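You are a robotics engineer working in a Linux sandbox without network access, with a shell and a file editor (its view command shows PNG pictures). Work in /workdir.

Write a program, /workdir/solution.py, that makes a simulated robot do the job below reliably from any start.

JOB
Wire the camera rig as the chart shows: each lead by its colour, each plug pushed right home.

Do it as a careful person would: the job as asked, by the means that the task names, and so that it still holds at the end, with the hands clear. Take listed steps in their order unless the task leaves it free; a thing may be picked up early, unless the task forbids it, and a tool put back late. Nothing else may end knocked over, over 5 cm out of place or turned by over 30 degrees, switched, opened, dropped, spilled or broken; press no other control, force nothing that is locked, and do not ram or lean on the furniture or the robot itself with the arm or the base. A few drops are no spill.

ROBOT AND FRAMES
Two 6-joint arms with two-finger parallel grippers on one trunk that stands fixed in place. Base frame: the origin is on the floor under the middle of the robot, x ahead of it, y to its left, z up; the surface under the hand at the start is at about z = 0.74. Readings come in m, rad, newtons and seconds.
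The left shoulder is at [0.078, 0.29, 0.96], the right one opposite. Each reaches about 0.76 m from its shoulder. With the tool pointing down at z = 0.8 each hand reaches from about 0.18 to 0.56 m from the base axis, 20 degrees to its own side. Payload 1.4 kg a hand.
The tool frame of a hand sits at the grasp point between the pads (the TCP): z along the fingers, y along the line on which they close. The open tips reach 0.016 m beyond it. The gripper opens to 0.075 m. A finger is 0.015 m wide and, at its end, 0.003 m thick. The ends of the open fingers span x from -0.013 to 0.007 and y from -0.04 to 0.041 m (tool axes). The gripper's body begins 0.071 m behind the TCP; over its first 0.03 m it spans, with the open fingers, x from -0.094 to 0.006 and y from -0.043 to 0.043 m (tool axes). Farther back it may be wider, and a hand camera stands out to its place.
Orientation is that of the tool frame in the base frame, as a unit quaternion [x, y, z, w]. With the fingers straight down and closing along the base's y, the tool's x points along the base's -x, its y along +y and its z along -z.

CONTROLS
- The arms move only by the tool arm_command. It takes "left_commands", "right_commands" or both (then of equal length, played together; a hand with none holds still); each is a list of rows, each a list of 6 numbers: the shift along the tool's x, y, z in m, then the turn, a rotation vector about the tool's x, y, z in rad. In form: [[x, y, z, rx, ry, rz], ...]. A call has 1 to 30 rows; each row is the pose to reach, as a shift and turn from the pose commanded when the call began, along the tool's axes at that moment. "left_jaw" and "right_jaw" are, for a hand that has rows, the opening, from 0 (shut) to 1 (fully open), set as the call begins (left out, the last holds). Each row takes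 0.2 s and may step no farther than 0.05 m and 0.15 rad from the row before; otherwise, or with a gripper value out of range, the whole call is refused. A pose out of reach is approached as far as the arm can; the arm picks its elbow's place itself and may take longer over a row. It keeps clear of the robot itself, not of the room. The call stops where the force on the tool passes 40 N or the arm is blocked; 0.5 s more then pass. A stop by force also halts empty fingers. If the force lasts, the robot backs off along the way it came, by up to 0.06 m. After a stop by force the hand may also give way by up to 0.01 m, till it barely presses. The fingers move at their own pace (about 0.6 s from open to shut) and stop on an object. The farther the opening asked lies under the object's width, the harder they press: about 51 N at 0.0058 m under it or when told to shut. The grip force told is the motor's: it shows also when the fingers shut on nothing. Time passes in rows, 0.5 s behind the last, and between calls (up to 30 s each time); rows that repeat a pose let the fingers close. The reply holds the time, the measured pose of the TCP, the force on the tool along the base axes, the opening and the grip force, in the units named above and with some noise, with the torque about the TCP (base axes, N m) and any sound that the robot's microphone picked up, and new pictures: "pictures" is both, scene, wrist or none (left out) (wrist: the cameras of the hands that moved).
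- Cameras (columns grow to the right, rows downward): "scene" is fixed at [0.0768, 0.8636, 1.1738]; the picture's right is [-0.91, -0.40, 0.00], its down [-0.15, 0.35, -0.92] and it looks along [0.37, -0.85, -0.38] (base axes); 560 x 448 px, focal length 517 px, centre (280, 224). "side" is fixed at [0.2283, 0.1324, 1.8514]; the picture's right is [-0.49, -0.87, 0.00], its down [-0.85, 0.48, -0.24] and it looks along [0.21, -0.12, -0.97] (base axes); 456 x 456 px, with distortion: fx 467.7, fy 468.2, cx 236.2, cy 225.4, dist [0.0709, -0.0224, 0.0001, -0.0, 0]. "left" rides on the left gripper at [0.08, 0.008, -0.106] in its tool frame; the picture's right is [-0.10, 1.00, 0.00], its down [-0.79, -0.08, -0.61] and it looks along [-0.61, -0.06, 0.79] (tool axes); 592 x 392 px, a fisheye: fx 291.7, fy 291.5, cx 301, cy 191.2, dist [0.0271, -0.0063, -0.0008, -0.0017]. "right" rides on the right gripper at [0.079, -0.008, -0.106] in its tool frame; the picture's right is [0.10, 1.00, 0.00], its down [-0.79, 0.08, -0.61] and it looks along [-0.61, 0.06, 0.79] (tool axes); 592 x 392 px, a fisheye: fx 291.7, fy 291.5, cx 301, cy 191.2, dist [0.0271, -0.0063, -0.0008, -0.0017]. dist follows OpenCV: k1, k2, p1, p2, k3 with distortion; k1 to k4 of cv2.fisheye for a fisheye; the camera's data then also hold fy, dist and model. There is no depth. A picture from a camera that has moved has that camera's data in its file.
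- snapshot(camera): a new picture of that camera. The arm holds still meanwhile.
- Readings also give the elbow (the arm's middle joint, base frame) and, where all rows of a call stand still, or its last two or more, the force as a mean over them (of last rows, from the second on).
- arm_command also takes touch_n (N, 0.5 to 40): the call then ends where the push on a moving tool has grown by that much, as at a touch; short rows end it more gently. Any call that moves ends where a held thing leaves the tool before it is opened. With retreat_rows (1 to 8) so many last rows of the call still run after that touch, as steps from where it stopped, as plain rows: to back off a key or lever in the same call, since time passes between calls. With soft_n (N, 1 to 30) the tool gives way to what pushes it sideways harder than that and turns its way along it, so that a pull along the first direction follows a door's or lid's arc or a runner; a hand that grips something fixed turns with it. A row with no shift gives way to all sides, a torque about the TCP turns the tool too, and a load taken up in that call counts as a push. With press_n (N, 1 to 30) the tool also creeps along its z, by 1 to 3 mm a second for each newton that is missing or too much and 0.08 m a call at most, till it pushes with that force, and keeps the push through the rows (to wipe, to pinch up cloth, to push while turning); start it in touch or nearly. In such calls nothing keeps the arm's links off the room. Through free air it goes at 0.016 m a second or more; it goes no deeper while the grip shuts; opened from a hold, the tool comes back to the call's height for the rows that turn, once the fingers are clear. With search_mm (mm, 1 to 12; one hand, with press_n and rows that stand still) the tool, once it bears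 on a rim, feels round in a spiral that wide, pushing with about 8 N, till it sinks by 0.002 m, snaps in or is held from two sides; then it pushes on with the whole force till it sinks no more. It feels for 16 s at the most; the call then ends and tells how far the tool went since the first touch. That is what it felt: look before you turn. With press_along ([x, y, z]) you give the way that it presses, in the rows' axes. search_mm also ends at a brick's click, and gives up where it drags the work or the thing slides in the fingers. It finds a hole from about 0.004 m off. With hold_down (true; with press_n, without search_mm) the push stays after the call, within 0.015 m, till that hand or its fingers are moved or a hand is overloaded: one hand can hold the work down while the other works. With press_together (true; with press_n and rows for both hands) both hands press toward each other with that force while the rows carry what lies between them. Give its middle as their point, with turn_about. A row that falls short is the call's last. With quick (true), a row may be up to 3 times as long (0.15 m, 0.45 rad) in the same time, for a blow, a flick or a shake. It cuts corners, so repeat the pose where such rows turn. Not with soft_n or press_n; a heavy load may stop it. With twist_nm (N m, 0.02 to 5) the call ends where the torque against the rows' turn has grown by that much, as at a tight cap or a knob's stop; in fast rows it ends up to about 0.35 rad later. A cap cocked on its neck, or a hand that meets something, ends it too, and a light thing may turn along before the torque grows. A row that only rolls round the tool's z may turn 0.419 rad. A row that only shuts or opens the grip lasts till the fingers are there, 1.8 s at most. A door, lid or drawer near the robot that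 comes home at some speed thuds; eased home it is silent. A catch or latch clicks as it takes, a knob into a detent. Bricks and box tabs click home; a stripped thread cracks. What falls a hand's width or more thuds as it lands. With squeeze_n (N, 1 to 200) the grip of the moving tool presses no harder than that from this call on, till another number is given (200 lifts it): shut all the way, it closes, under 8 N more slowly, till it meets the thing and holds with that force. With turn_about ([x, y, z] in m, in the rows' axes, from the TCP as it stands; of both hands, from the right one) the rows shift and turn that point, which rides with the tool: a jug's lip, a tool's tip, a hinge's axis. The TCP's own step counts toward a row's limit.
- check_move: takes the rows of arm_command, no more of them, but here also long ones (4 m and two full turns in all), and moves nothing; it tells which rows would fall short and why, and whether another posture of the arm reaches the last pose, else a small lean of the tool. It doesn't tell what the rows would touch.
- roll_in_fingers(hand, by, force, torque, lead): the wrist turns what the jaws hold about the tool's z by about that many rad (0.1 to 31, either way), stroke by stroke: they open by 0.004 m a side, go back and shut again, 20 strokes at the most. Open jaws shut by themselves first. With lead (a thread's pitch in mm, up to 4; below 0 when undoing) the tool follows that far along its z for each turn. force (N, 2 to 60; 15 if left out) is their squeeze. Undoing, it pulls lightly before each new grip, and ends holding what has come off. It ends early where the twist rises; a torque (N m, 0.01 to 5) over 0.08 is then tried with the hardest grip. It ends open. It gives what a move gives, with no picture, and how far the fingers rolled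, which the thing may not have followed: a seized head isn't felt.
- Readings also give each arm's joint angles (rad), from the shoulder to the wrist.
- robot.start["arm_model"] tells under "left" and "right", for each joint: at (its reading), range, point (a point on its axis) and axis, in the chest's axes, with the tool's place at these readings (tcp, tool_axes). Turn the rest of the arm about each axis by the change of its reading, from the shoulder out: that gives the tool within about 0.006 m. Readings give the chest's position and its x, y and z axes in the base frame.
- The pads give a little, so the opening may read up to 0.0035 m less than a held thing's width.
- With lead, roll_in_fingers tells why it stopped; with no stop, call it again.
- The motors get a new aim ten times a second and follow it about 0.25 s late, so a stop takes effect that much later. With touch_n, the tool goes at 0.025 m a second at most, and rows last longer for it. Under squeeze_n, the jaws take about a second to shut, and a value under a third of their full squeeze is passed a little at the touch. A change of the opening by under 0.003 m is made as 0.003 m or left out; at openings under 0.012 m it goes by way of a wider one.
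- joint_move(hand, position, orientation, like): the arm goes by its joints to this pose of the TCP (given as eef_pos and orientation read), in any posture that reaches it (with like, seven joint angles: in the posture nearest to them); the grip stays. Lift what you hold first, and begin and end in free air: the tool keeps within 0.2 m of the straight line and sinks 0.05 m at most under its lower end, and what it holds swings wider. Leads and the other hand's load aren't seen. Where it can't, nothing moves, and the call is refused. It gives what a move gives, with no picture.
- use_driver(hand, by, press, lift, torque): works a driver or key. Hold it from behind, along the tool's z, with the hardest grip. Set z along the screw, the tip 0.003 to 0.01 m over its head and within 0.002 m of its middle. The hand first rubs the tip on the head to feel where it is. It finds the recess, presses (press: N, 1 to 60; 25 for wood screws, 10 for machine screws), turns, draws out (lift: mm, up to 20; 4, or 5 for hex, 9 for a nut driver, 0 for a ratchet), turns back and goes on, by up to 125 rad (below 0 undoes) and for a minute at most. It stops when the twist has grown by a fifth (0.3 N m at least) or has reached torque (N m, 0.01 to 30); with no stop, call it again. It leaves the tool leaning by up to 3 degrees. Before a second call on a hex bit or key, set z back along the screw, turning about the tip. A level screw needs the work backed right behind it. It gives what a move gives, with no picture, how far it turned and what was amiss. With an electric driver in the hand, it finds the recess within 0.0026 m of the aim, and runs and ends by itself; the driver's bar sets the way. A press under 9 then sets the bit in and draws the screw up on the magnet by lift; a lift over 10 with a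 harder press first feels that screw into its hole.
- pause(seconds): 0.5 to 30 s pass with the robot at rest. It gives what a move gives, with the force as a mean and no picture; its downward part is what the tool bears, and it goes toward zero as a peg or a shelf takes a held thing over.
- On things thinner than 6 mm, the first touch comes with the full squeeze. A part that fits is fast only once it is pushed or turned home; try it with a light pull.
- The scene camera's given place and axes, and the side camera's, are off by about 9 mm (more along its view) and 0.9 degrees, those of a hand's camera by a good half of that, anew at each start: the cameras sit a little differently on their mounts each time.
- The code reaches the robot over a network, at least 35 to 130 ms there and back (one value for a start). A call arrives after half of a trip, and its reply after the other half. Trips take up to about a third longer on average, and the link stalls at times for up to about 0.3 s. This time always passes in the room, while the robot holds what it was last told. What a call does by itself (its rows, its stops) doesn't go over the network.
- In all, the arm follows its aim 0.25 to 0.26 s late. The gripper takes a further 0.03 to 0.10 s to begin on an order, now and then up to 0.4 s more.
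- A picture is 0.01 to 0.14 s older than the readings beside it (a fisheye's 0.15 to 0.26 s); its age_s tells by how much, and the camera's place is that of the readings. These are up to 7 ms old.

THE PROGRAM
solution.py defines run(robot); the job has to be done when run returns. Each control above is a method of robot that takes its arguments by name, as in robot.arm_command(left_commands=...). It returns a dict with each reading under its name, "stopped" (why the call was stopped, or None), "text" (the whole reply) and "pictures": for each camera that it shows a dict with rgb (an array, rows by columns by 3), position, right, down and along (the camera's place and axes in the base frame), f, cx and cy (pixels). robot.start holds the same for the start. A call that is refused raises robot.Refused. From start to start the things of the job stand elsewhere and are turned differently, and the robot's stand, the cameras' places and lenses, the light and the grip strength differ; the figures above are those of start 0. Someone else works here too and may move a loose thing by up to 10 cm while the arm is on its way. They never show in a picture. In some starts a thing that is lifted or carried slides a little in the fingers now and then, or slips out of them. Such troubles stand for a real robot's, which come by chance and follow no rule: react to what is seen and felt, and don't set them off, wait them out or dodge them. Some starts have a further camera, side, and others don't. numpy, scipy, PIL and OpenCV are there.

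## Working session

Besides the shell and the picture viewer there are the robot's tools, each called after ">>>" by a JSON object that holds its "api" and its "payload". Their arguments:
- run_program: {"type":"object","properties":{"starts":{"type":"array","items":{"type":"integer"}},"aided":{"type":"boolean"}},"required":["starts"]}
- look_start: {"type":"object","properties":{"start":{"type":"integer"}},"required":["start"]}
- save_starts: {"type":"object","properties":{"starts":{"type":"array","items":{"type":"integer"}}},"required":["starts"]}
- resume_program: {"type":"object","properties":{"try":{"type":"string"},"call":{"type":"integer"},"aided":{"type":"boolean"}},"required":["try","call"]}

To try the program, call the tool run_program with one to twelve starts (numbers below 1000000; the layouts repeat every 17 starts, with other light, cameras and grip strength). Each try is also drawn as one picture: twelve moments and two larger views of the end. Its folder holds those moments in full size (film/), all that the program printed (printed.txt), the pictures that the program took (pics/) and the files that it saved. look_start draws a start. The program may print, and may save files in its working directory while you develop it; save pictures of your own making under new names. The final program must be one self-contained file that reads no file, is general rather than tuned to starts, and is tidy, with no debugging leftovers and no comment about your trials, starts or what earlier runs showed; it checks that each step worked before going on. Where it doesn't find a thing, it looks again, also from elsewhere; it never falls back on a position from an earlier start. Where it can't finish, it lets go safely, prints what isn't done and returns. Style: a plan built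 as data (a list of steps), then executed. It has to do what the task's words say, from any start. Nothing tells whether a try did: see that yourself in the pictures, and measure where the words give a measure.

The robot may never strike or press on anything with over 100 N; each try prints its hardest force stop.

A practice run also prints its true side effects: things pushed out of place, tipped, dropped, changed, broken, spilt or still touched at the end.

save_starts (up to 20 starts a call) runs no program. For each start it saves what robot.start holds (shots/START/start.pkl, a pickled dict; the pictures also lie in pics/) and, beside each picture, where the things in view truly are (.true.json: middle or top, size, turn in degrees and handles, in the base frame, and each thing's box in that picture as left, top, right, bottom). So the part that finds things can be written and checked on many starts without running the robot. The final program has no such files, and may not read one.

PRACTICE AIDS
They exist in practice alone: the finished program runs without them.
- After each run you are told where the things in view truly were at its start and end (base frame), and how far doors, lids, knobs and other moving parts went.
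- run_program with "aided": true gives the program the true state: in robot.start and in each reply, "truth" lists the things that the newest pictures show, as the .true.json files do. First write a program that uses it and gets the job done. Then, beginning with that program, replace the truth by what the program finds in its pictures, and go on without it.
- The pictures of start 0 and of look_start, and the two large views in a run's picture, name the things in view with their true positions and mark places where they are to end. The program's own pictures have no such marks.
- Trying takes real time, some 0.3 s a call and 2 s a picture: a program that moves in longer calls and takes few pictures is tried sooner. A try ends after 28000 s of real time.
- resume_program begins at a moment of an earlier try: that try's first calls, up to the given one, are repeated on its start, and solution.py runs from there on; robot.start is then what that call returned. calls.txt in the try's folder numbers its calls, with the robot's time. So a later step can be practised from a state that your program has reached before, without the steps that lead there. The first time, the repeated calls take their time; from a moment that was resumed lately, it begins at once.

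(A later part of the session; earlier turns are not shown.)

```bash
cd /workdir && sed -n 1,480p lib.py
```

```text
"""Wires the camera rig: seven leads, fourteen plugs.

Everything is worked out in the rig's frame: the origin lies in the middle of the
devices' fronts at socket height, x points into the fronts, y to the left, z up.
"""
import contextlib
import copy
import itertools
import re
from collections import Counter

import cv2
import numpy as np
from scipy.ndimage import gaussian_filter1d
from scipy.spatial.transform import Rotation

MM = 0.001
DEG = np.pi / 180

# ------------------------------------------------------------------ geometry


def rotation(vector):
    return cv2.Rodrigues(np.asarray(vector, float))[0]


def skew(v):
    return np.array([[0, -v[2], v[1]], [v[2], 0, -v[0]], [-v[1], v[0], 0]])


class Pose:
    """A rigid frame: origin p and axes R (as columns)."""

    def __init__(self, p=(0, 0, 0), R=np.eye(3)):
        self.p, self.R = np.array(p, float), R

    def __matmul__(self, other):
        if isinstance(other, Pose):
            return Pose(self.p + self.R @ other.p, self.R @ other.R)
        return np.asarray(other) @ self.R.T + self.p

    def inv(self):
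        return Pose(-self.R.T @ self.p, self.R.T)

    def nudged(self, step):
        """Shifted by step[:3] and turned about its own origin by step[3:]."""
        return Pose(self.p + step[:3], rotation(step[3:]) @ self.R)

    def shifted(self, x=0.0, y=0.0, z=0.0):
        return Pose(self.p + (x, y, z), self.R)

    def minus(self, other):
        return np.r_[self.p - other.p, Rotation.from_matrix(self.R @ other.R.T).as_rotvec()]

    @property
    def yaw(self):
        return np.arctan2(-self.R[0, 1], self.R[1, 1])


def flat_pose(p, yaw=0.0):
    return Pose(p, rotation((0, 0, yaw)))


def tool_pose(p, yaw=0.0, tilt=0.0):
    """Fingers down and leaning forward by tilt, closing across the heading yaw."""
    return Pose(p, rotation((0, 0, yaw)) @ rotation((0, -tilt, 0)) @ np.diag([-1.0, 1.0, -1.0]))


class Lens:
    """The fisheye of a hand camera; points are in the camera's own axes."""

    def __init__(self, picture):
        self.f = np.array([picture["f"], picture.get("fy", picture["f"])])
        self.centre = np.array([picture["cx"], picture["cy"]])
        self.k = np.asarray(picture["dist"], float)

    def pixels(self, q):
        r = np.hypot(q[..., 0], q[..., 1]) + 1e-12
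        t = np.arctan2(r, q[..., 2])
        s, k = t * t, self.k
        bent = t * (1 + s * (k[0] + s * (k[1] + s * (k[2] + s * k[3]))))
        return q[..., :2] * (bent / r)[..., None] * self.f + self.centre

    def slopes(self, q):
        """How the pixels change with the points: n x 2 x 3."""
        here = self.pixels(q)
        return np.stack([(self.pixels(q + d) - here) / 1e-6 for d in np.eye(3) * 1e-6], -1)

    def motion_slopes(self, camera, points, pivot):
        """How the pixels of points change as they shift and turn about pivot: n x 2 x 6."""
        shift = self.slopes(camera.inv() @ points) @ camera.R.T
        return np.concatenate([shift, np.cross((points - pivot)[:, None], shift)], -1)


def sample(image, uv, mode=cv2.INTER_CUBIC):
    uv = np.asarray(uv, np.float32)
    if uv.ndim == 2:
        return cv2.remap(image, uv[:, None], None, mode)[:, 0]
    return cv2.remap(image, uv, None, mode)


def find_edges(image, uv, normals, reach):
    """Offset along each normal of the steepest fall of the image, and its strength.

    In an image of several channels any change counts as a fall.
    """
    t = np.arange(-reach - 2, reach + 2.01, 0.25)
    line = uv[:, None] + t[None, :, None] * normals[:, None]
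    side = 0.7 * normals[:, None, ::-1] * [1, -1]
    profile = sum(sample(image, line + k * side) for k in (-1, 0, 1)) / 3
    fall = -4 * gaussian_filter1d(profile, 2.0, axis=1, order=1)
    if fall.ndim == 3:
        fall = np.linalg.norm(fall, axis=2)
    i, rows = fall[:, 8:-8].argmax(1) + 8, np.arange(len(uv))
    a, b, c = fall[rows, i - 1], fall[rows, i], fall[rows, i + 1]
    offset = t[i] + 0.25 * np.clip(0.5 * (a - c) / np.minimum(a + c - 2 * b, -1e-6), -1, 1)
    return offset, np.where((i > 8) & (i < len(t) - 9), b, 0)


# ------------------------------------------------------------------- the rig

TABLE_Z = -41.8 * MM

# name: kind, y in mm, width of its lettering in mm
SOCKETS = {
    "NETWORK/LAN": ("lan", 386.5, 18.0),
    "RECORDER/LAN": ("lan", 296.5, 18.0),
    "RECORDER/CAM A": ("usb", 246.5, 28.45),
    "RECORDER/CAM B": ("usb", 196.5, 28.45),
    "CAMERA A/DATA": ("usb", 122.5, 23.5),
    "CAMERA A/SYNC": ("jack", 80.5, 24.2),
    "CAMERA B/DATA": ("usb", 17.5, 23.5),
    "CAMERA B/SYNC": ("jack", -24.5, 24.2),
    "TRIGGER/SYNC A": ("jack", -96.5, 32.8),
    "TRIGGER/SYNC B": ("jack", -141.5, 32.8),
    "TRIGGER/POWER": ("dc", -186.5, 32.7),
    "SUPPLY/TRIGGER": ("dc", -262.5, 34.7),
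    "SUPPLY/LAMP": ("dc", -310.5, 25.4),
    "LAMP/POWER": ("dc", -386.5, 32.7),
}
# name: y, z, width and height of its title in mm, light (1) or dark (-1) lettering
DEVICES = {
    "NETWORK": (386.5, 23.7, 53.2, 7.8, -1),
    "RECORDER": (246.5, 27.8, 81.5, 10.5, -1),
    "CAMERA A": (101.5, 27.9, 69.2, 9.7, 1),
    "CAMERA B": (-3.5, 27.9, 68.6, 9.7, 1),
    "TRIGGER": (-141.2, 27.8, 65.2, 10.5, -1),
    "SUPPLY": (-286.5, 27.8, 55.5, 10.5, -1),
    "LAMP": (-386.5, 27.9, 40.8, 10.7, -1),
}
HOLES = {"lan": (13.3, 9.5), "usb": (13.5, 6.0), "jack": (4.8,), "dc": (6.8,)}

# letter: advance, left and right bearing, in thousandths of the type size
GLYPHS = {
    "A": (722, 25, 25), "B": (722, 67, 44), "C": (722, 41, 24), "D": (722, 67, 42),
    "E": (667, 67, 38), "G": (778, 41, 57), "I": (278, 67, 67), "K": (722, 67, 10),
    "L": (611, 67, 30), "M": (833, 67, 67), "N": (722, 67, 67), "O": (778, 41, 41),
    "P": (667, 67, 33), "R": (722, 67, 20), "S": (667, 29, 36), "T": (611, 11, 11),
    "U": (722, 60, 62), "W": (944, 0, 0), "Y": (667, 17, 17), " ": (278, 0, 0),
}
KERNING = {" A": -37, "AT": -74, "TA": -74, "LY": -92}


def lettering(text):
    """The text in bold sans capitals, cropped to its ink."""
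    strip, x = np.zeros((69, 100 * len(text)), np.float32), 0
    for i, letter in enumerate(text):
        advance, left, right = GLYPHS[letter]
        if letter != " ":
            ink = np.zeros((160, 200), np.uint8)
            cv2.putText(ink, letter, (30, 120), cv2.FONT_HERSHEY_SIMPLEX, 3.0, 255, 14, cv2.LINE_AA)
            u, v, w, h = cv2.boundingRect(ink)
            a, b = round((x + left) / 10), round((x + advance - right) / 10)
            glyph = cv2.resize(ink[v:v + h, u:u + w], (b - a, 69), interpolation=cv2.INTER_AREA)
            strip[:, a:b] = np.maximum(strip[:, a:b], glyph / 255)
        x += advance + KERNING.get(text[i:i + 2], 0)
    inked = np.flatnonzero(strip.any(0))
    return strip[:, inked[0]:inked[-1] + 1]


def summit(scores):
    """Column, row and height of the best score, or None if it lies on the border."""
    _, top, _, (x, y) = cv2.minMaxLoc(scores)
    if not (0 < x < scores.shape[1] - 1 and 0 < y < scores.shape[0] - 1):
        return None
    n = scores[y - 1:y + 2, x - 1:x + 2].astype(float)
    mixed = (n[2, 2] + n[0, 0] - n[0, 2] - n[2, 0]) / 4
    curve = np.array([[n[1, 2] + n[1, 0] - 2 * top, mixed], [mixed, n[2, 1] + n[0, 1] - 2 * top]])
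    if np.linalg.det(curve) <= 0:
        return None
    slope = np.array([n[1, 2] - n[1, 0], n[2, 1] - n[0, 1]]) / 2
    dx, dy = np.clip(-np.linalg.solve(curve, slope), -1, 1)
    return x + dx, y + dy, top


class Front:
    """A drawing of the rig's front, cut into patches that can be found in pictures."""

    CELL, LEFT, TOP = 0.5, 450.0, 54.0
    SHAPE = (200, 1800)

    def __init__(self):
        self.patches = []
        fine = np.zeros((4 * self.SHAPE[0], 4 * self.SHAPE[1]), np.float32)
        for name, (y, z, width, height, shade) in DEVICES.items():
            self._write(fine, name, y, z, width, height, shade, -0.5)
        for name, (kind, y, width) in SOCKETS.items():
            device, label = name.split("/")
            height = 5.5 if label == "TRIGGER" else 6.7
            self._write(fine, label, y + 0.1, 13.0, width, height, DEVICES[device][4], 0.0)
            self._punch(fine, y, HOLES[kind])
        self.drawing = cv2.resize(fine, self.SHAPE[::-1], interpolation=cv2.INTER_AREA)
        self.points = np.array([patch[:3] for patch in self.patches]) * MM

    def _fine_place(self, y, z):
        return (self.LEFT - y) * 4 / self.CELL + 1.5, (self.TOP - z) * 4 / self.CELL + 1.5

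    def _write(self, fine, text, y, z, width, height, shade, x):
        ink = lettering(text)
        (u, v), (rows, columns) = self._fine_place(y, z), ink.shape
        su, sv = width * 4 / self.CELL / columns, height * 4 / self.CELL / rows
        warp = np.array([[su, 0, u - su * (columns - 1) / 2], [0, sv, v - sv * (rows - 1) / 2]])
        fine += shade * cv2.warpAffine(ink, warp, fine.shape[::-1])
        n = max(1, round(width / 13))
        for j in range(n):
            self.patches.append((x, y + width * (0.5 - (j + 0.5) / n), z, width / n / 2 + 1.5, height / 2 + 2))

    def _punch(self, fine, y, size):
        u, v = self._fine_place(y, 0.0)
        u0, v0 = int(u) - 80, int(v) - 60
        du, dv = np.meshgrid(np.arange(160) + u0 - u, np.arange(120) + v0 - v)
        half = np.array(size) * 2 / self.CELL + 0.5
        if len(size) == 1:
            hole = np.clip(half[0] - np.hypot(du, dv), 0, 1)
        else:
            hole = np.clip(half[0] - abs(du), 0, 1) * np.clip(half[1] - abs(dv), 0, 1)
        fine[v0:v0 + 120, u0:u0 + 160] -= hole
        self.patches.append((0.0, y, 0.0, size[0] / 2 + 3.5, size[-1] / 2 + 3.5))

    def match(self, view, camera, reach):
        """Rig points, the pixels where they are seen and weights, searched within reach mm."""
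        rows, columns = self.SHAPE
        y, z = np.meshgrid(self.LEFT - (4 * np.arange(columns // 4) + 1.5) * self.CELL,
                           self.TOP - (4 * np.arange(rows // 4) + 1.5) * self.CELL)
        uv = view.project(np.stack([0 * y, y, z], -1) * MM, camera).astype(np.float32)
        uv = cv2.resize(uv, (columns, rows))
        flat, free = sample(view.gray, uv), sample(view.open, uv, cv2.INTER_NEAREST)
        found, r = [], int(reach / self.CELL)
        for i, (_, y, z, half_w, half_h) in enumerate(self.patches):
            u, v = round((self.LEFT - y) / self.CELL), round((self.TOP - z) / self.CELL)
            a, b = int(half_w / self.CELL), int(half_h / self.CELL)
            su, sv = np.linalg.norm(uv[v, u + 1] - uv[v, u]), np.linalg.norm(uv[v + 1, u] - uv[v, u])
            if min(su, sv) < 0.55 * self.CELL or free[v - b:v + b + 1, u - a:u + a + 1].mean() < 0.97:
                continue
            pattern = self.drawing[v - b - 8:v + b + 9, u - a - 8:u + a + 9]
            pattern = cv2.GaussianBlur(pattern, (0, 0), 0.8 / su, sigmaY=0.8 / sv)[8:-8, 8:-8]
            window = flat[v - b - r:v + b + r + 1, u - a - r:u + a + r + 1]
            peak = summit(cv2.matchTemplate(window, pattern, cv2.TM_CCOEFF_NORMED))
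            if peak and peak[2] > 0.6:
                found.append((i, y - (peak[0] - r) * self.CELL, z - (peak[1] - r) * self.CELL, peak[2]))
        found = np.array(found).reshape(-1, 4)
        seen = view.project(np.c_[0 * found[:, 0], found[:, 1:3]] * MM, camera)
        return self.points[found[:, 0].astype(int)], seen, ((found[:, 3] - 0.5) / 0.4) ** 2

    def track(self, view, expected, spread, reaches=(8, 3, 2), start=None):
        """The camera's pose, its covariance and the number of patches that agree."""
        camera, prior, noise = start or expected, np.linalg.inv(spread), 0.3
        covariance, agreeing = spread, 0
        for reach in reaches:
            points, seen, weights = self.match(view, camera, reach)
            if len(points) < 4:
                return expected, spread, 0
            for turn in range(12):
                miss = view.project(points, camera) - seen
                slopes = -view.lens.motion_slopes(camera, points, camera.p)
                tolerance = 2 * max(noise, reach * 0.6 ** turn)
                w = weights / (1 + (miss ** 2).sum(1) / tolerance ** 2) ** 2 / noise ** 2
                covariance = np.linalg.inv(np.einsum("n,nik,nil->kl", w, slopes, slopes) + prior)
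                pull = np.einsum("n,nik,ni->k", w, slopes, miss) + prior @ camera.minus(expected)
                camera = camera.nudged(-covariance @ pull)
            agreeing = int((np.linalg.norm(view.project(points, camera) - seen, axis=1) < 0.6).sum())
        return camera, covariance, agreeing

    def guesses(self, view, camera):
        """Likely poses of the rig in the frame of camera, found by the devices' titles."""
        step, found = 3 * self.CELL, []
        drawing = cv2.GaussianBlur(self.drawing, (0, 0), 2.4)[::3, ::3]
        ys, zs = np.arange(0.7, -0.7, -step * MM), np.arange(0.88, 0.69, -step * MM)
        for x, yaw in itertools.product(np.arange(0.44, 0.70, 0.015), (0.0, -0.15, 0.15)):
            wall = flat_pose((x, camera.p[1], 0), yaw)
            grid = np.stack(np.broadcast_arrays(0.0, ys[None], zs[:, None]), -1)
            flat = sample(view.gray, view.project(wall @ grid, camera))
            for y, _, width, _, _ in DEVICES.values():
                u, a = round((self.LEFT - y) / step), int((width / 2 + 5) / step)
                scores = cv2.matchTemplate(flat, drawing[12:42, u - a:u + a + 1], cv2.TM_CCOEFF_NORMED)
                _, score, _, (column, row) = cv2.minMaxLoc(scores)
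                origin = (0, ys[column + a] - y * MM, zs[row] - (self.TOP - 12 * step) * MM)
                found.append((score, wall @ Pose(origin)))
        return [pose for _, pose in sorted(found, key=lambda item: -item[0])[:8]]


# --------------------------------------------------------------- the fingers

# Outline of a finger as the hand camera sees it: x, distance from the pad, z (tool axes).
FINGER = MM * np.array([[6.5, 21.5, -46.3], [6.3, 7.5, -12.3], [6.2, 2.6, 15.7], [5.5, 0.1, 15.0],
                        [-4.4, 0.0, 14.5], [-17.6, 0.1, 0.7], [-40.3, 1.6, -24.8]])
FINGER_ROOT = MM * np.array([[-90, 0, -70], [6, 10, -68]])
PALM = MM * np.array(list(itertools.product((-94, -45, 6), (-46, 0, 46), (-69, -110))), float)


def finger_points(points, width, side):
    return (points + [0, width / 2, 0]) * [1, side, 1]


def gripper_points(width):
    """A cloud of points that fills the fingers and the gripper's body."""
    finger = np.vstack([FINGER, FINGER_ROOT, FINGER[-3:] + [0, 0.003, 0]])
    return np.array([a + (b - a) * share
                     for corners in (finger_points(finger, width, 1), finger_points(finger, width, -1), PALM)
                     for a, b in itertools.combinations(corners, 2) for share in np.linspace(0, 1, 7)])


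def finger_outline(width):
    """Points on both fingers' outlines and the outlines' directions there."""
    points, directions = [], []
    for side in (1, -1):
        corners = finger_points(FINGER, width, side)
        for a, b, n in zip(corners[:-1], corners[1:], (8, 8, 1, 3, 4, 8)):
            points += [a + (b - a) * (i + 1) / (n + 1) for i in range(n)]
            directions += [side * (b - a) / np.linalg.norm(b - a)] * n
    return np.array(points), np.array(directions)


def outline_pixels(lens, mount, width):
    """Points on the fingers' outlines, their pixels and the pixels' inward normals."""
    points, directions = finger_outline(width)
    uv = lens.pixels(mount.inv() @ points)
    along = lens.pixels(mount.inv() @ (points + 1e-4 * directions)) - uv
    return points, uv, along[:, ::-1] * [1, -1] / np.linalg.norm(along, axis=1)[:, None]


def guess_mounts(shots, nominal):
    """The shifts of the camera that best put the dark fingers inside their outlines."""
    across, along = np.arange(-16, 16.1, 1.6) * MM, np.arange(-36, 36.1, 3) * MM
    shifts = np.array(list(itertools.product(across, across, along))) @ nominal.R.T
    scores = np.zeros(len(shifts))
    for picture, width in shots:
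        lens, shade = Lens(picture), np.log(cv2.GaussianBlur(picture["rgb"][..., 2] + np.float32(5), (0, 0), 1.2))
        points, _, inward = outline_pixels(lens, nominal, width)
        uv = lens.pixels(nominal.inv() @ (points - shifts[:, None]))
        outside, inside = (sample(shade, uv + k * inward, cv2.INTER_LINEAR) for k in (-3.5, 3.5))
        scores += np.clip(outside - inside, -0.4, 0.4).sum(1)
    return [nominal.shifted(*shift) for shift in shifts[np.argsort(-scores)[:5]]]


def refine_mount(shots, mount, nominal):
    prior = np.diag(1 / np.repeat([8 * MM, 0.008], 3) ** 2)
    for reach in (6, 4, 3, 2, 2):
        normal, pull, agreeing = prior.copy(), prior @ mount.minus(nominal), []
        for picture, width in shots:
            lens = Lens(picture)
            points, uv, inward = outline_pixels(lens, mount, width)
            offset, strength = find_edges(picture["rgb"][..., 2].astype(np.float32), uv, inward, reach)
            slopes = -np.einsum("ni,nik->nk", inward, lens.motion_slopes(mount, points, mount.p))
            w = (strength > 3) / (1 + (offset / (0.02 * reach ** 2 + 0.1 * reach)) ** 2) / 0.2 ** 2
            normal += slopes.T @ (w[:, None] * slopes)
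            pull -= slopes.T @ (w * offset)
            agreeing.append((strength > 3) & (abs(offset) < 0.6))
        mount = mount.nudged(-np.linalg.solve(normal, pull))
    return mount, float(np.mean(agreeing))


def fit_mount(shots, nominal):
    """The camera's true pose in the tool frame and how well it fits the fingers in (picture, opening) pairs."""
    return max((refine_mount(shots, guess, nominal) for guess in guess_mounts(shots, nominal)), key=lambda fit: fit[1])


# ------------------------------------------------------------------ pictures

TABLE_RGB = np.array([63.0, 90.0, 110.0])
# colour of a lead: its RGB where the table reads TABLE_RGB, and a mix of RGB that brings it out
PAINTS = {
    "white": ((164, 162, 147), (1.0, 0.0, -0.57)),
    "red": ((138, 46, 37), (1.0, -1.0, 0.0)),
    "green": ((48, 102, 57), (-0.5, 1.0, -0.6)),
    "yellow": ((148, 122, 29), (0.5, 0.5, -0.8)),
    "purple": ((70, 47, 88), (0.6, -1.0, 0.45)),
    "black": ((40, 42, 41), (0.0, -0.3, -0.5)),
    "orange": ((170, 93, 38), (0.9, 0.0, -0.6)),
}
COLOURS = list(PAINTS)
BARE = len(COLOURS)


def table_colour(rgb):
    """The median colour of the bluish table top in a picture, or None."""
    soft = cv2.GaussianBlur(rgb.astype(np.float32) + 1, (0, 0), 1.5)[::3, ::3]
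    red, blue = np.log(soft[..., 0] / soft[..., 1]), np.log(soft[..., 2] / soft[..., 1])
    table = (abs(red + 0.36) < 0.17) & (abs(blue - 0.21) < 0.14) & (soft[..., 1] > 35)
    return np.median(soft[table], 0) if table.sum() > 1500 else None


class View:
    """A hand camera's picture, balanced on the table's colour, with the gripper masked out."""

    def __init__(self, picture, mount, width, table):
        self.lens, self.camera, self.sighted = Lens(picture), None, False
        self.rgb = picture["rgb"].astype(np.float32) * np.float32(TABLE_RGB / table)
        self.glaring = (picture["rgb"][..., 0] > 248) & (picture["rgb"][..., 1] < 215)
        self.gray = cv2.cvtColor(self.rgb, cv2.COLOR_RGB2GRAY)
        rows, columns = self.gray.shape
        self.free = np.zeros((rows, columns), np.uint8)
        cv2.circle(self.free, tuple(int(c) for c in self.lens.centre), 320, 1, -1)
        self.free[[0, -1]] = self.free[:, [0, -1]] = 0
        palm = cv2.convexHull(self.project(PALM, mount).astype(np.float32))[:, 0]
        finger = np.vstack([FINGER, FINGER_ROOT])
        for corners in [palm] + [self.project(finger_points(finger, width, side), mount) for side in (1, -1)]:
            cv2.fillPoly(self.free, [corners.round().astype(np.int32)], 0)
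        self.free = cv2.erode(self.free, np.ones((5, 5), np.uint8))
        self.open, self._paint = self.free.copy(), None

    def cover(self, shape, pose):
        """Marks what a plug at pose hides."""
        for part in shape.parts:
            seen = self.camera.inv() @ (pose @ part)
            if seen[:, 2].min() > 0.02:
                hull = cv2.convexHull(self.lens.pixels(seen).round().astype(np.int32))
                cv2.fillConvexPoly(self.open, hull, 0)
                cv2.polylines(self.open, [hull], True, 0, 7)

    def project(self, points, camera=None):
        return self.lens.pixels((camera or self.camera).inv() @ points)

    def paints_at(self, points):
        """The index of the colour seen at each point, or -1 where the gripper hides it."""
        uv = self.project(points)
        return np.where(sample(self.free, uv, cv2.INTER_NEAREST), sample(self.paint, uv, cv2.INTER_NEAREST), np.int8(-1))

    @property
    def paint(self):
        """For each pixel the index of the lead colour that it shows; BARE for the table."""
        if self._paint is None:
            soft = cv2.GaussianBlur(self.rgb, (0, 0), 0.7) + 1
            red, green, blue = soft.transpose(2, 0, 1)
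            clipped_orange = self.glaring & (abs(blue / green - 0.49) < 0.16)
            soft[clipped_orange, 0] = np.maximum(red, 1.7 * green)[clipped_orange]
            samples = np.array([PAINTS[c][0] for c in COLOURS] + [TABLE_RGB], np.float32)
            samples /= np.linalg.norm(samples, axis=1)[:, None]
            paint = (soft @ samples.T).argmax(2).astype(np.uint8)
            white, black = COLOURS.index("white"), COLOURS.index("black")
            neutral = (paint == white) | (paint == black)
            paint[neutral] = np.where(green[neutral] > 75, white, black)
            block = np.ones((3, 3), np.uint8)
            core = cv2.morphologyEx(np.uint8(paint == black), cv2.MORPH_OPEN, block[:2, :2])
            paint[(cv2.dilate(core, block) > 0) & (paint == BARE) & (green < 75)] = black
            self._paint = paint
        return self._paint


# ----------------------------------------------------------------- the plugs

# body length, width, height, rounding; boot length and end diameters; nose length, width, height (mm)
SHAPES = {
    "lan": (32, 17, 14, 2, 13, 8.5, 4.8, 11, 11.8, 8),
    "usb": (32, 17, 12, 2, 12, 8.3, 4.9, 8, 12, 4.5),
    "jack": (32, 13, 13, 0.8, 13, 8.6, 4.8, 12.5, 3.5, 3.5),
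    "dc": (32, 13, 13, 0.8, 13, 8.6, 4.8, 8.5, 5.5, 5.5),
}


def ring(x, diameter, n=28):
    a = np.arange(n) * 2 * np.pi / n
    return np.c_[np.full(n, x), diameter / 2 * np.cos(a), diameter / 2 * np.sin(a)]


class Shape:
    """A kind of plug as three convex parts; its origin is the shoulder, x runs along the nose."""

    def __init__(self, kind, on_edge=False):
        length, width, height, r, boot, d0, d1, nose, nose_w, nose_h = np.array(SHAPES[kind]) * MM
```

```bash
cd /workdir && sed -n 480,940p lib.py
```

```text
        length, width, height, r, boot, d0, d1, nose, nose_w, nose_h = np.array(SHAPES[kind]) * MM
        if on_edge:
            width, height, nose_w, nose_h = height, width, nose_h, nose_w
        self.kind, self.round, self.on_edge = kind, kind in ("jack", "dc"), on_edge
        self.length, self.width, self.height, self.nose, self.boot = length, width, height, nose, boot
        signs = np.array(list(itertools.product((-1, 1), repeat=3)))
        if self.round:
            profile = ((0, 2), (0.3, 0.6), (1, 0))
            body = np.vstack([ring(x, width - cut * r) for inset, cut in profile
                              for x in (-inset * r, inset * r - length)])
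            tip = np.vstack([ring(0, nose_w, 16), ring(nose, nose_w, 16)])
        else:
            bulges = np.array(list(itertools.product((0.0, 1.0), repeat=3))[1:])
            corner = np.array([length, width, height]) / 2 - r + r * bulges / np.linalg.norm(bulges, axis=1)[:, None]
            body = (signs[:, None] * corner).reshape(-1, 3) - [length / 2, 0, 0]
            tip = signs * np.array([nose, nose_w, nose_h]) / 2 + [nose / 2, 0, 0]
        self.parts = [body, np.vstack([ring(-length, d0), ring(-length - boot, d1)]), tip]
        # Only a LAN plug's nose has the colour of its body.
        self.painted = self.parts if kind == "lan" else self.parts[:2]

    def behind(self, x):
        """The same plug, cut down to its boot and the part of its body that lies behind x."""
        cut = copy.copy(self)
        cut.painted = [self.parts[0][self.parts[0][:, 0] < x + 1.5 * MM], self.parts[1]]
        return cut

    def lying(self, x, y, yaw):
        return flat_pose((x, y, TABLE_Z + self.height / 2), yaw)

    def outline(self, view, pose, step=1.5):
        """Points and outward normals along the silhouette of body and boot, where no other painted part adjoins."""
        hulls = []
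        for part in self.painted:
            uv = view.project(pose @ part)
            order = cv2.convexHull(uv.astype(np.float32), returnPoints=False)[:, 0]
            corners = uv[order]
            sides = np.roll(corners, -1, 0) - corners
            lengths = np.linalg.norm(sides, axis=1) + 1e-9
            normals = sides[:, ::-1] * [1, -1] / lengths[:, None]
            normals *= np.sign(((corners - corners.mean(0)) * normals).sum())
            hulls.append((part[order], corners, sides, lengths, normals))
        found = []
        for k, (points, corners, sides, lengths, normals) in enumerate(hulls[:2]):
            run = np.r_[0, np.cumsum(lengths)]
            at = np.arange(step / 2, run[-1], step)
            i = np.searchsorted(run, at) - 1
            share = ((at - run[i]) / lengths[i])[:, None]
            uv, ahead = corners[i] + share * sides[i], np.roll(points, -1, 0)
            keep = np.ones(len(at), bool) if k != 1 else points[i, 0] != ahead[i, 0]
            for m, other in enumerate(hulls):
                if m != k:
                    keep &= ((uv[:, None] - other[1]) * other[4]).sum(2).max(1) > 1.0
            local = points[i] + share * (ahead[i] - points[i])
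            found.append(np.c_[local, normals[i]][keep])
        found = np.vstack(found)
        return pose @ found[:, :3], found[:, 3:]

    def fit(self, view, mix, expected, spread, reaches=(6, 4, 3, 2, 1.5, 1.5), start=None):
        """The plug's pose and the share of its outline that agrees; mix is the mix of RGB that brings it out."""
        pose, prior, agreeing = start or expected, np.linalg.inv(spread), 0.0
        contrast = view.rgb @ np.float32(mix)
        for reach in reaches:
            points, normals = self.outline(view, pose)
            uv = view.project(points)
            use = (sample(view.free, uv, cv2.INTER_NEAREST) > 0) if len(uv) else np.zeros(0, bool)
            if use.sum() < 15:
                return expected, 0.0
            points, normals, uv = points[use], normals[use], uv[use]
            offset, strength = find_edges(contrast, uv, normals, reach)
            slopes = np.einsum("ni,nik->nk", normals, view.lens.motion_slopes(view.camera, points, pose.p))
            step, trust = np.zeros(6), np.clip((strength - 2) / 6, 0, 1)
            for tolerance in (reach, reach / 2, max(0.4, reach / 4)):
                w = trust / (1 + ((offset - slopes @ step) / tolerance) ** 2) ** 2 / 0.6 ** 2
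                step = np.linalg.solve(slopes.T @ (w[:, None] * slopes) + prior,
                                       slopes.T @ (w * offset) - prior @ pose.minus(expected))
            pose = pose.nudged(step)
            agreeing = float(((abs(offset - slopes @ step) < 0.8) & (strength > 2.5)).mean())
        return pose, agreeing

    def seek(self, view, mix, expected, spread):
        """Like fit; where the outline agrees poorly, it also begins from before and behind the expected place."""
        best = self.fit(view, mix, expected, spread)
        for shift in (-0.005, 0.005) if best[1] < 0.7 else ():
            pose, agreeing = self.fit(view, mix, expected, spread, start=expected @ Pose((shift, 0, 0)))
            best = (pose, agreeing) if agreeing > best[1] + 0.1 else best
        return best


def cord_courses():
    """The courses that a seated plug and its cord can take from the socket down to the table, the straightest first."""
    run = np.arange(-42, 150, 4) * MM
    bends = sorted(itertools.product(np.arange(-15, 16, 3) * DEG, range(-12, 13)), key=lambda bend: np.hypot(30 * bend[0], bend[1]))
    headings = np.array([(run > 0) * (turn + curve * run) for turn, curve in bends])
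    fall = run.clip(0) / 0.18
    z = -0.039 * (6 * fall ** 2 - 8 * fall ** 3 + 3 * fall ** 4)
    x, y = (3.9 * MM * np.cumsum(part, 1) for part in (-np.cos(headings), np.sin(headings)))
    return np.stack(np.broadcast_arrays(x, y, z), -1)


COURSES = cord_courses()


class Ground:
    """A view laid flat, a millimetre to the cell, at the height of the lying plugs' axes."""

    LEVEL = TABLE_Z + 6.5 * MM

    def __init__(self, view):
        self.view, eye = view, view.camera.p
        self.xs, self.ys = np.arange(-450, 39) * MM, eye[1] + np.arange(-339, 339) * MM
        grid = np.stack(np.broadcast_arrays(self.xs[None], self.ys[:, None], self.LEVEL), -1)
        uv = cv2.resize(view.project(grid[1::3, 1::3]).astype(np.float32), None, fx=3, fy=3)
        self.paint = sample(view.paint, uv, cv2.INTER_NEAREST)
        self.seen = sample(view.open, uv, cv2.INTER_NEAREST) > 0
        self.seen &= np.linalg.norm(grid - eye, axis=2) < 2.1 * (eye[2] - self.LEVEL)
        self.before_rig = grid[..., 0] < -0.011

    def cells(self, points):
        return (np.asarray(points)[..., :2] - (self.xs[0], self.ys[0])) / MM

    def shows(self, shape, pose):
        """Whether the whole of a plug that lies at pose is in view."""
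        xs = np.linspace(-shape.length - shape.boot - 0.004, 0.002, 8)
        points = pose @ np.array([(x, y, 0) for x in xs for y in (-0.009, 0.009)])
        return sample(self.seen.view(np.uint8), self.cells(points), cv2.INTER_NEAREST).mean() > 0.9

    def plugs(self, colour, shape):
        """Where plugs of a colour seem to lie: (score, pose) pairs."""
        free = self.seen & self.before_rig
        own, table = free & (self.paint == COLOURS.index(colour)), free & (self.paint == BARE)
        inside = (own - 1.0 * table - 0.15 * (free & ~own & ~table)).astype(np.float32)
        outside = own.astype(np.float32)
        mass = cv2.GaussianBlur(outside, (0, 0), 5.0) - cv2.blur(outside, (45, 45))
        found = []
        for _ in range(6):
            _, peak, _, (i, j) = cv2.minMaxLoc(mass)
            if peak < 0.3:
                break
            windows = [cv2.getRectSubPix(layer, (121, 121), (i, j)) for layer in (inside, outside)]
            spot = np.array([self.xs[i], self.ys[j], self.LEVEL])
            matches = sorted((self._match(shape, spot, yaw, windows) for yaw in np.arange(-180, 180, 10) * DEG),
                             key=lambda item: -item[0])
            opposite = next(item for item in matches if item[1].R[:, 0] @ matches[0][1].R[:, 0] < -0.5)
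            score, pose = max(matches[0], opposite,
                              key=lambda item: item[0] + 0.07 * len(self.trail(colour, shape, item[1], 4)))
            cv2.circle(mass, (i, j), 12, 0, -1)
            if score > 0.45:
                found.append((score, pose))
                ends = self.cells(pose @ np.array([[0, 0, 0], [-shape.length, 0, 0]])).round().astype(int)
                cv2.line(mass, tuple(ends[0]), tuple(ends[1]), 0, 24)
        return found

    def trail(self, colour, shape, pose, most=22):
        """Poses along a plug's cord, from its boot on, each heading toward the plug."""
        point, heading, found = pose @ np.array([-shape.length - shape.boot, 0, 0]), pose.yaw, []
        point[2], turns = TABLE_Z + 3 * MM, np.arange(-30, 31, 3) * DEG
        for _ in range(most):
            ways = np.c_[np.cos(heading + turns), np.sin(heading + turns), 0 * turns]
            paints = self.view.paints_at(point - ways[:, None] * np.arange(3, 25, 1.0)[:, None] * MM)
            shares = np.where(paints == COLOURS.index(colour), 1, 0.35 * (paints != BARE)).mean(1)
            best = (gaussian_filter1d(shares, 2.0, mode="constant") - 0.1 * turns ** 2).argmax()
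            if shares[best] < 0.5:
                break
            point, heading = point - 6 * MM * ways[best], heading + turns[best]
            found.append(flat_pose(point, heading))
        return found

    def _match(self, shape, spot, yaw, windows):
        """The best place near spot for a plug that points along yaw, and its score."""
        middle, eye = shape.lying(0, 0, yaw) @ Pose((shape.length / 2, 0, 0)), self.view.camera.p
        masks = np.zeros((3, 101, 101), np.uint8)
        for mask, part in zip(masks, shape.painted):
            rays = middle.shifted(*spot[:2]) @ part - eye
            corners = ((eye + rays * ((self.LEVEL - eye[2]) / rays[:, 2:]) - spot)[:, :2] / MM + 50) * 16
            cv2.fillConvexPoly(mask, cv2.convexHull(corners.astype(np.int32)), 1, shift=4)
        plug = masks.max(0)
        rim = np.float32(cv2.dilate(plug, np.ones((9, 9), np.uint8)) - plug)
        core = np.float32(cv2.erode(masks[0], np.ones((2, 2), np.uint8)) + 2 * (masks[1] > masks[0]))
        scores = cv2.matchTemplate(windows[0], core, cv2.TM_CCORR) - cv2.matchTemplate(windows[1], rim, cv2.TM_CCORR)
        _, score, _, (u, v) = cv2.minMaxLoc(scores / core.sum())
        return score, middle.shifted(spot[0] + (u - 10) * MM, spot[1] + (v - 10) * MM)


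# ------------------------------------------------------------------ the arms

JOINTS = [0, 1, 3, 4, 5, 6]
ELBOW = 2


class Chain:
    """An arm's kinematics in the base frame."""

    def __init__(self, start, side):
        model = start["arm_model"][side]
        chest = Pose(start["chest position"], np.array(start["chest axes"], float).T)
        self.rest = np.array(model["at"])[JOINTS]
        self.limits = np.array(model["range"])[JOINTS]
        self.points = chest @ np.array(model["point"])[JOINTS]
        axes = np.array(model["axis"])[JOINTS] @ chest.R.T
        self.axes = axes / np.linalg.norm(axes, axis=1)[:, None]
        tool = chest @ Pose(model["tcp"], np.array(model["tool_axes"]).T)
        self.tool = Pose(tool.p, Rotation.from_matrix(tool.R).as_matrix())

    def forward(self, q):
        """The tool's pose and its Jacobian."""
        link, points, axes = Pose(), [], []
        for axis, point, angle in zip(self.axes, self.points, q - self.rest):
            points.append(link @ point)
            axes.append(link.R @ axis)
            turn = rotation(axis * angle)
            link = link @ Pose(point - turn @ point, turn)
        tool = link @ self.tool
        return tool, np.vstack([np.cross(axes, tool.p - np.array(points)).T, np.transpose(axes)])

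    def inverse(self, pose, q):
        """Joint angles near q that come as close to pose as the arm can."""
        for _ in range(30):
            tool, slopes = self.forward(q)
            miss = pose.minus(tool)
            if abs(miss).max() < 1e-6:
                break
            step = np.linalg.solve(slopes.T @ slopes + 1e-5 * np.eye(6), slopes.T @ miss)
            q = np.clip(q + step * min(1, 0.3 / abs(step).max()), *self.limits.T)
        return q


class Hand:
    """One arm with its camera.

    The joints' readings are off by a steady bias and by play that changes as they move;
    a Kalman filter estimates both, and the base's pose in the rig's frame, from pictures.
    """

    PLAY = np.array([2.0, 2.0, 2.0, 3.0, 2.5, 2.5]) * 1e-3
    BACKLASH = np.array([2.8, 1.1, 0.5, 0.5, 0.5, 0.5]) * 1e-3
    FRICTION = np.array([2.8, 13.0, 4.8, 5.0, 5.6, 3.5]) * 1e-3
    STIFFNESS = np.array([80.0, 80.0, 80.0, 10.0, 10.0, 10.0])

    def __init__(self, robot, side, front):
        self.robot, self.side, self.front = robot, side, front
        self.sign = 1 if side == "left" else -1
        self.chain = Chain(robot.start, side)
        self.q = self.motors = self.chain.rest
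        self.state = np.zeros(12)
        self.spread = np.diag(np.r_[np.full(6, 0.035), self.PLAY, 0.03, 0.03, 0.02, 0.003, 0.003, 0.06] ** 2)
        self.base = Pose()
        self.sag, self.drag = np.zeros(6), self.FRICTION + self.BACKLASH
        self.lag_spread = np.array([np.diag([0.25 * drag, 0.3 * drag]) ** 2 for drag in self.drag])
        self.load, self.sounds, self.stopped, self.adrift = None, [], None, False
        self.read(robot.start)
        self.aim, self.commanded = self.q, self.chain.forward(self.q)[0]
        picture = robot.start["pictures"][side]
        axes = Rotation.from_matrix(np.array([picture[k] for k in ("right", "down", "along")]).T)
        self.mount = self.commanded.inv() @ Pose(picture["position"], axes.as_matrix())
        self.table = TABLE_RGB

    def read(self, reply, aims=()):
        """Takes in the readings of a reply; aims tell the way that the motors went to get there."""
        self.reply = reply
        reading = Pose(reply[self.side + "_eef_pos"], Rotation.from_quat(reply[self.side + "_orientation"]).as_matrix())
        counts = np.array(reply[self.side + "_joint angles"])[JOINTS]
        tool, slopes = self.chain.forward(counts)
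        weights = np.repeat([0.12 * MM, 0.0008], 3) ** -2
        normal = slopes.T @ (weights[:, None] * slopes) + np.eye(6) / 0.0006 ** 2
        motors = counts + np.linalg.solve(normal, slopes.T @ (weights * reading.minus(tool)))
        q, self.motors = self._follow(aims, motors), motors
        kept = np.r_[np.ones(6), np.exp(-abs(q - self.q) / 0.02 - 0.05), np.ones(6)]
        self.state = self.state * kept[:12]
        self.spread = self.spread * np.outer(kept, kept)
        self.spread[6:12, 6:12] += np.diag(self.PLAY ** 2 * (1 - kept[6:12] ** 2))
        self.spread[:6, :6] += np.eye(6) * 1e-5 * np.linalg.norm(q - self.q)
        self.q = q
        self.width = reply[self.side + "_gripper_width"]
        self.force = self.base.R @ reply.get(self.side + "_mean force", reply[self.side + "_contact_force"])

    def _follow(self, aims, motors):
        """Where the links have come to, as they trail the motors by the gears' backlash."""
        path, friction, q = [self.motors], self.drag - self.BACKLASH, self.q
        for aim in aims:
            path.append(np.clip(path[-1], aim + self.sag - friction, aim + self.sag + friction))
        travel = np.cumsum(abs(np.diff(path, axis=0, prepend=path[:1])), 0)
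        for place in (*(path + (motors - path[-1]) * travel / (travel[-1] + 1e-9)), motors):
            q = np.clip(q, place - self.BACKLASH, place + self.BACKLASH)
        return q

    @property
    def bias(self):
        return self.state[:6] + self.state[6:]

    @property
    def tool(self):
        """Where the fingers truly are, in the rig's frame."""
        return self.base @ self.chain.forward(self.q + self.bias)[0]

    def joints_for(self, pose, near=None):
        """Joint readings at which the fingers are at pose."""
        return self.chain.inverse(self.base.inv() @ pose, (self.q if near is None else near) + self.bias) - self.bias

    def _camera_model(self):
        """The camera's expected pose, and how it changes with the filter's state."""
        tool, slopes = self.chain.forward(self.q + self.bias)
        camera = tool @ self.mount
        slopes[:3] -= skew(camera.p - tool.p) @ slopes[3:]
        slopes = np.vstack([self.base.R @ slopes[:3], self.base.R @ slopes[3:]])
        camera = self.base @ camera
        by_base = np.eye(6)
        by_base[:3, 3:] = -skew(camera.p - self.base.p)
        return camera, np.hstack([slopes, slopes, by_base])

    def view(self, picture):
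        table = table_colour(picture["rgb"])
        self.table = self.table if table is None else table
        view = View(picture, self.mount, self.width, self.table)
        view.camera = self.tool @ self.mount
        return view

    def sight(self, view, least=6):
        """Corrects the filter by the rig's lettering in view; tells whether enough of it was found."""
        expected, slopes = self._camera_model()
        spread = slopes @ self.spread @ slopes.T
        camera, covariance, view.patches = self.front.track(view, expected, spread)
        view.sighted = view.patches >= least
        if view.sighted:
            gain = self.spread @ slopes.T @ np.linalg.inv(spread)
            for _ in range(3):
                step = gain @ camera.minus(self._camera_model()[0])
                self.state, self.base = self.state + step[:12], self.base.nudged(step[12:])
            self.spread = self.spread - gain @ (spread - covariance) @ gain.T
        view.camera = self.tool @ self.mount
        return view.sighted

    def find_rig(self, view):
        """Looks for the rig anywhere in view; tells whether it was found."""
        loose, best = np.diag(np.repeat([0.03, 0.05], 3) ** 2), (0, None)
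        for rig in self.front.guesses(view, view.camera):
            camera, _, patches = self.front.track(view, rig.inv() @ view.camera, loose, (8, 8, 4, 2))
            best = max(best, (patches, camera), key=lambda item: item[0])
        if best[0] < 16:
            return False
        self.base = Pose(best[1].p - view.camera.p)
        _, slopes = self._camera_model()
        gain = self.spread @ slopes.T @ np.linalg.inv(slopes @ self.spread @ slopes.T)
        for _ in range(5):
            step = gain @ best[1].minus(self._camera_model()[0])
            self.state, self.base = self.state + step[:12], self.base.nudged(step[12:])
        if not self.sight(view):
            self.state, self.base = np.zeros(12), Pose()
        return view.sighted

    def reaches(self, pose, margin=0.01):
        """Whether the arm reaches pose with some room to spare, clear of the trunk and the other arm."""
        wrist = self.base.inv() @ pose @ np.array([0.05, 0, -0.16])
        if wrist[0] < 0.215 or self.sign * wrist[1] < -0.13:
            return False
        outward = pose.p - self.base @ self.chain.points[1]
        far = pose.shifted(*(margin * outward / np.linalg.norm(outward)))
        q = self.joints_for(far, self.chain.rest)
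        miss = far.minus(self.base @ self.chain.forward(q + self.bias)[0])
        return abs(miss).max() < 1e-4 and abs(q[:, None] - self.chain.limits).min() > 0.06 and q[ELBOW] > 0.5

    def send(self, aims, jaw=None, look=False, free=0, **options):
        """Plays joint aims as rows, the first free of them in free air; gives the view at their end if look is set."""
        rows, last = [], self.commanded
        longest = np.array([0.048, 0.145]) * (3 if options.get("quick") else 1)
        for k, aim in enumerate(aims):
            span = self.chain.forward(aim)[0].minus(last)
            n = max(1, int(np.ceil((np.linalg.norm(span.reshape(2, 3), axis=1) / longest).max())))
            rows += [(last.nudged(span * (i + 1) / n), k) for i in range(n)]
            last = rows[-1][0]
        if jaw is not None:
            options[self.side + "_jaw"] = float(np.clip(jaw / 0.075, 0, 1))
        self.stopped = None
        while rows and not self.stopped:
            part, rows = rows[:30], rows[30:]
            options[self.side + "_commands"] = [(self.commanded.inv() @ pose).minus(Pose()).tolist() for pose, _ in part]
            reply = self.robot.arm_command(pictures="wrist" if look and not rows else "none", **options)
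            self.aim, self.commanded, short = aims[part[-1][1]], part[-1][0], "out of reach" in reply["text"]
            self.stopped = reply["stopped"] or short
            self.read(reply, [aims[k] for _, k in part if k < free and not self.stopped])
            self.sounds += re.findall(r"[a-z]+", str(reply.get("heard", "")))
        if self.stopped:
            self.aim, self.commanded, self.adrift = self.motors, self.chain.forward(self.motors)[0], True
            if short:
                self.resync()
        if look:
            pictures = (self.robot.snapshot(camera=self.side) if rows else reply)["pictures"]
            return self.view(pictures[self.side])

    def resync(self):
        """A stop leaves the commanded pose known only roughly; this sets it anew. The hand must be in free air."""
        if self.adrift:
            with contextlib.suppress(self.robot.Refused):
                self.read(self.robot.joint_move(
                    hand=self.side, position=self.commanded.p.tolist(), like=list(self.reply[self.side + "_joint angles"]),
                    orientation=Rotation.from_matrix(self.commanded.R).as_quat().tolist()))
                self.adrift = False

    def heard(self, *sounds):
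        """Whether one of these sounds came since they were last asked for."""
        before, self.sounds = self.sounds, [sound for sound in self.sounds if sound not in sounds]
        return before != self.sounds

    def lead_for(self, force, point):
        """How far the joints' aims must lead for the tool to press with force at point."""
        tool, slopes = self.chain.forward(self.q + self.bias)
        force, arm = self.base.R.T @ force, self.base.inv() @ point - tool.p
        return slopes.T @ np.r_[force, np.cross(arm, force)] / self.STIFFNESS

    def _lines(self, waypoints, slow=0):
        """Joint readings along straight lines through poses, leg by leg; the last legs, slow of them, go gently."""
        legs, last = [[self.q]], self.tool
        for i, pose in enumerate(waypoints):
            span, leg = pose.minus(last), legs[-1][-1:]
            stride = 0.005 if i >= len(waypoints) - slow else 0.035
            n = int(np.ceil(max(np.linalg.norm(span[:3]) / stride, np.linalg.norm(span[3:]) / 0.1, 1)))
            for k in range(1, n + 1):
                leg.append(self.joints_for(last.nudged(span * k / n), leg[-1]))
            legs.append(leg[1:])
            last = pose
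        return legs

    def _led(self, path):
        """Aims that lead each joint by its friction along a path of readings."""
        return [q - self.sag + np.clip((q - before) / 5e-4, -1, 1) * self.drag for before, q in zip(path, path[1:])]

    def _play(self, aims, press=None, hold=2, **options):
        """Plays aims in free air and stays at the last; press is a further lead on the joints there."""
        rows = aims + ([] if press is None else [aims[-1] + press / 2, aims[-1] + press])
        return self.send(rows + rows[-1:] * hold, free=len(aims), **options)

    def move(self, *waypoints, slow=0, press=None, **options):
        """Goes in straight lines through poses."""
        legs = self._lines(waypoints, slow)
        path = sum(legs, [])
        view = self._play(self._led(path), press, **options)
        if press is None and not self.adrift:
            moved = (abs(path[-1] - legs[-2][-1]) > 0.008) & (abs(path[-1] - path[-2]) > 5e-4)
            self._learn(self.aim - self.q, np.sign(path[-1] - path[-2]), moved)
        return view

    def land(self, *waypoints, press=None):
        """Takes a run at the last, short leg, so that the play of every joint is taken up the same way each time."""
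        path = sum(self._lines(waypoints[:-2]), [])
        start, goal = (self.joints_for(pose, path[-1]) for pose in waypoints[-2:])
        way = np.where(goal > start, 1, -1)
        swing = start - way * np.maximum(abs(goal - start), 0.007)
        aims = self._led(path) + [swing - self.sag - way * self.drag] * 2
        aims += [start + (goal - start) * share - self.sag + way * self.drag for share in (0, 0, 1 / 3, 2 / 3, 1)]
        return self._play(aims, press, look=True)

    def _learn(self, lag, way, moved):
        """Adapts the sag and friction of the joints that moved to how far they lag."""
        for j in np.flatnonzero(moved):
            slope, spread = np.array([-1.0, way[j]]), self.lag_spread[j] + np.diag([3e-4, 2e-4]) ** 2
            doubt = np.sqrt(slope @ spread @ slope + 0.003 ** 2)
            gain = spread @ slope / doubt ** 2
            step = gain * np.clip(lag[j] - slope @ (self.sag[j], self.drag[j]), -2 * doubt, 2 * doubt)
            self.sag[j], self.drag[j] = self.sag[j] + step[0], max(self.drag[j] + step[1], self.BACKLASH[j] + 0.001)
            self.lag_spread[j] = spread - np.outer(gain, slope @ spread)
```

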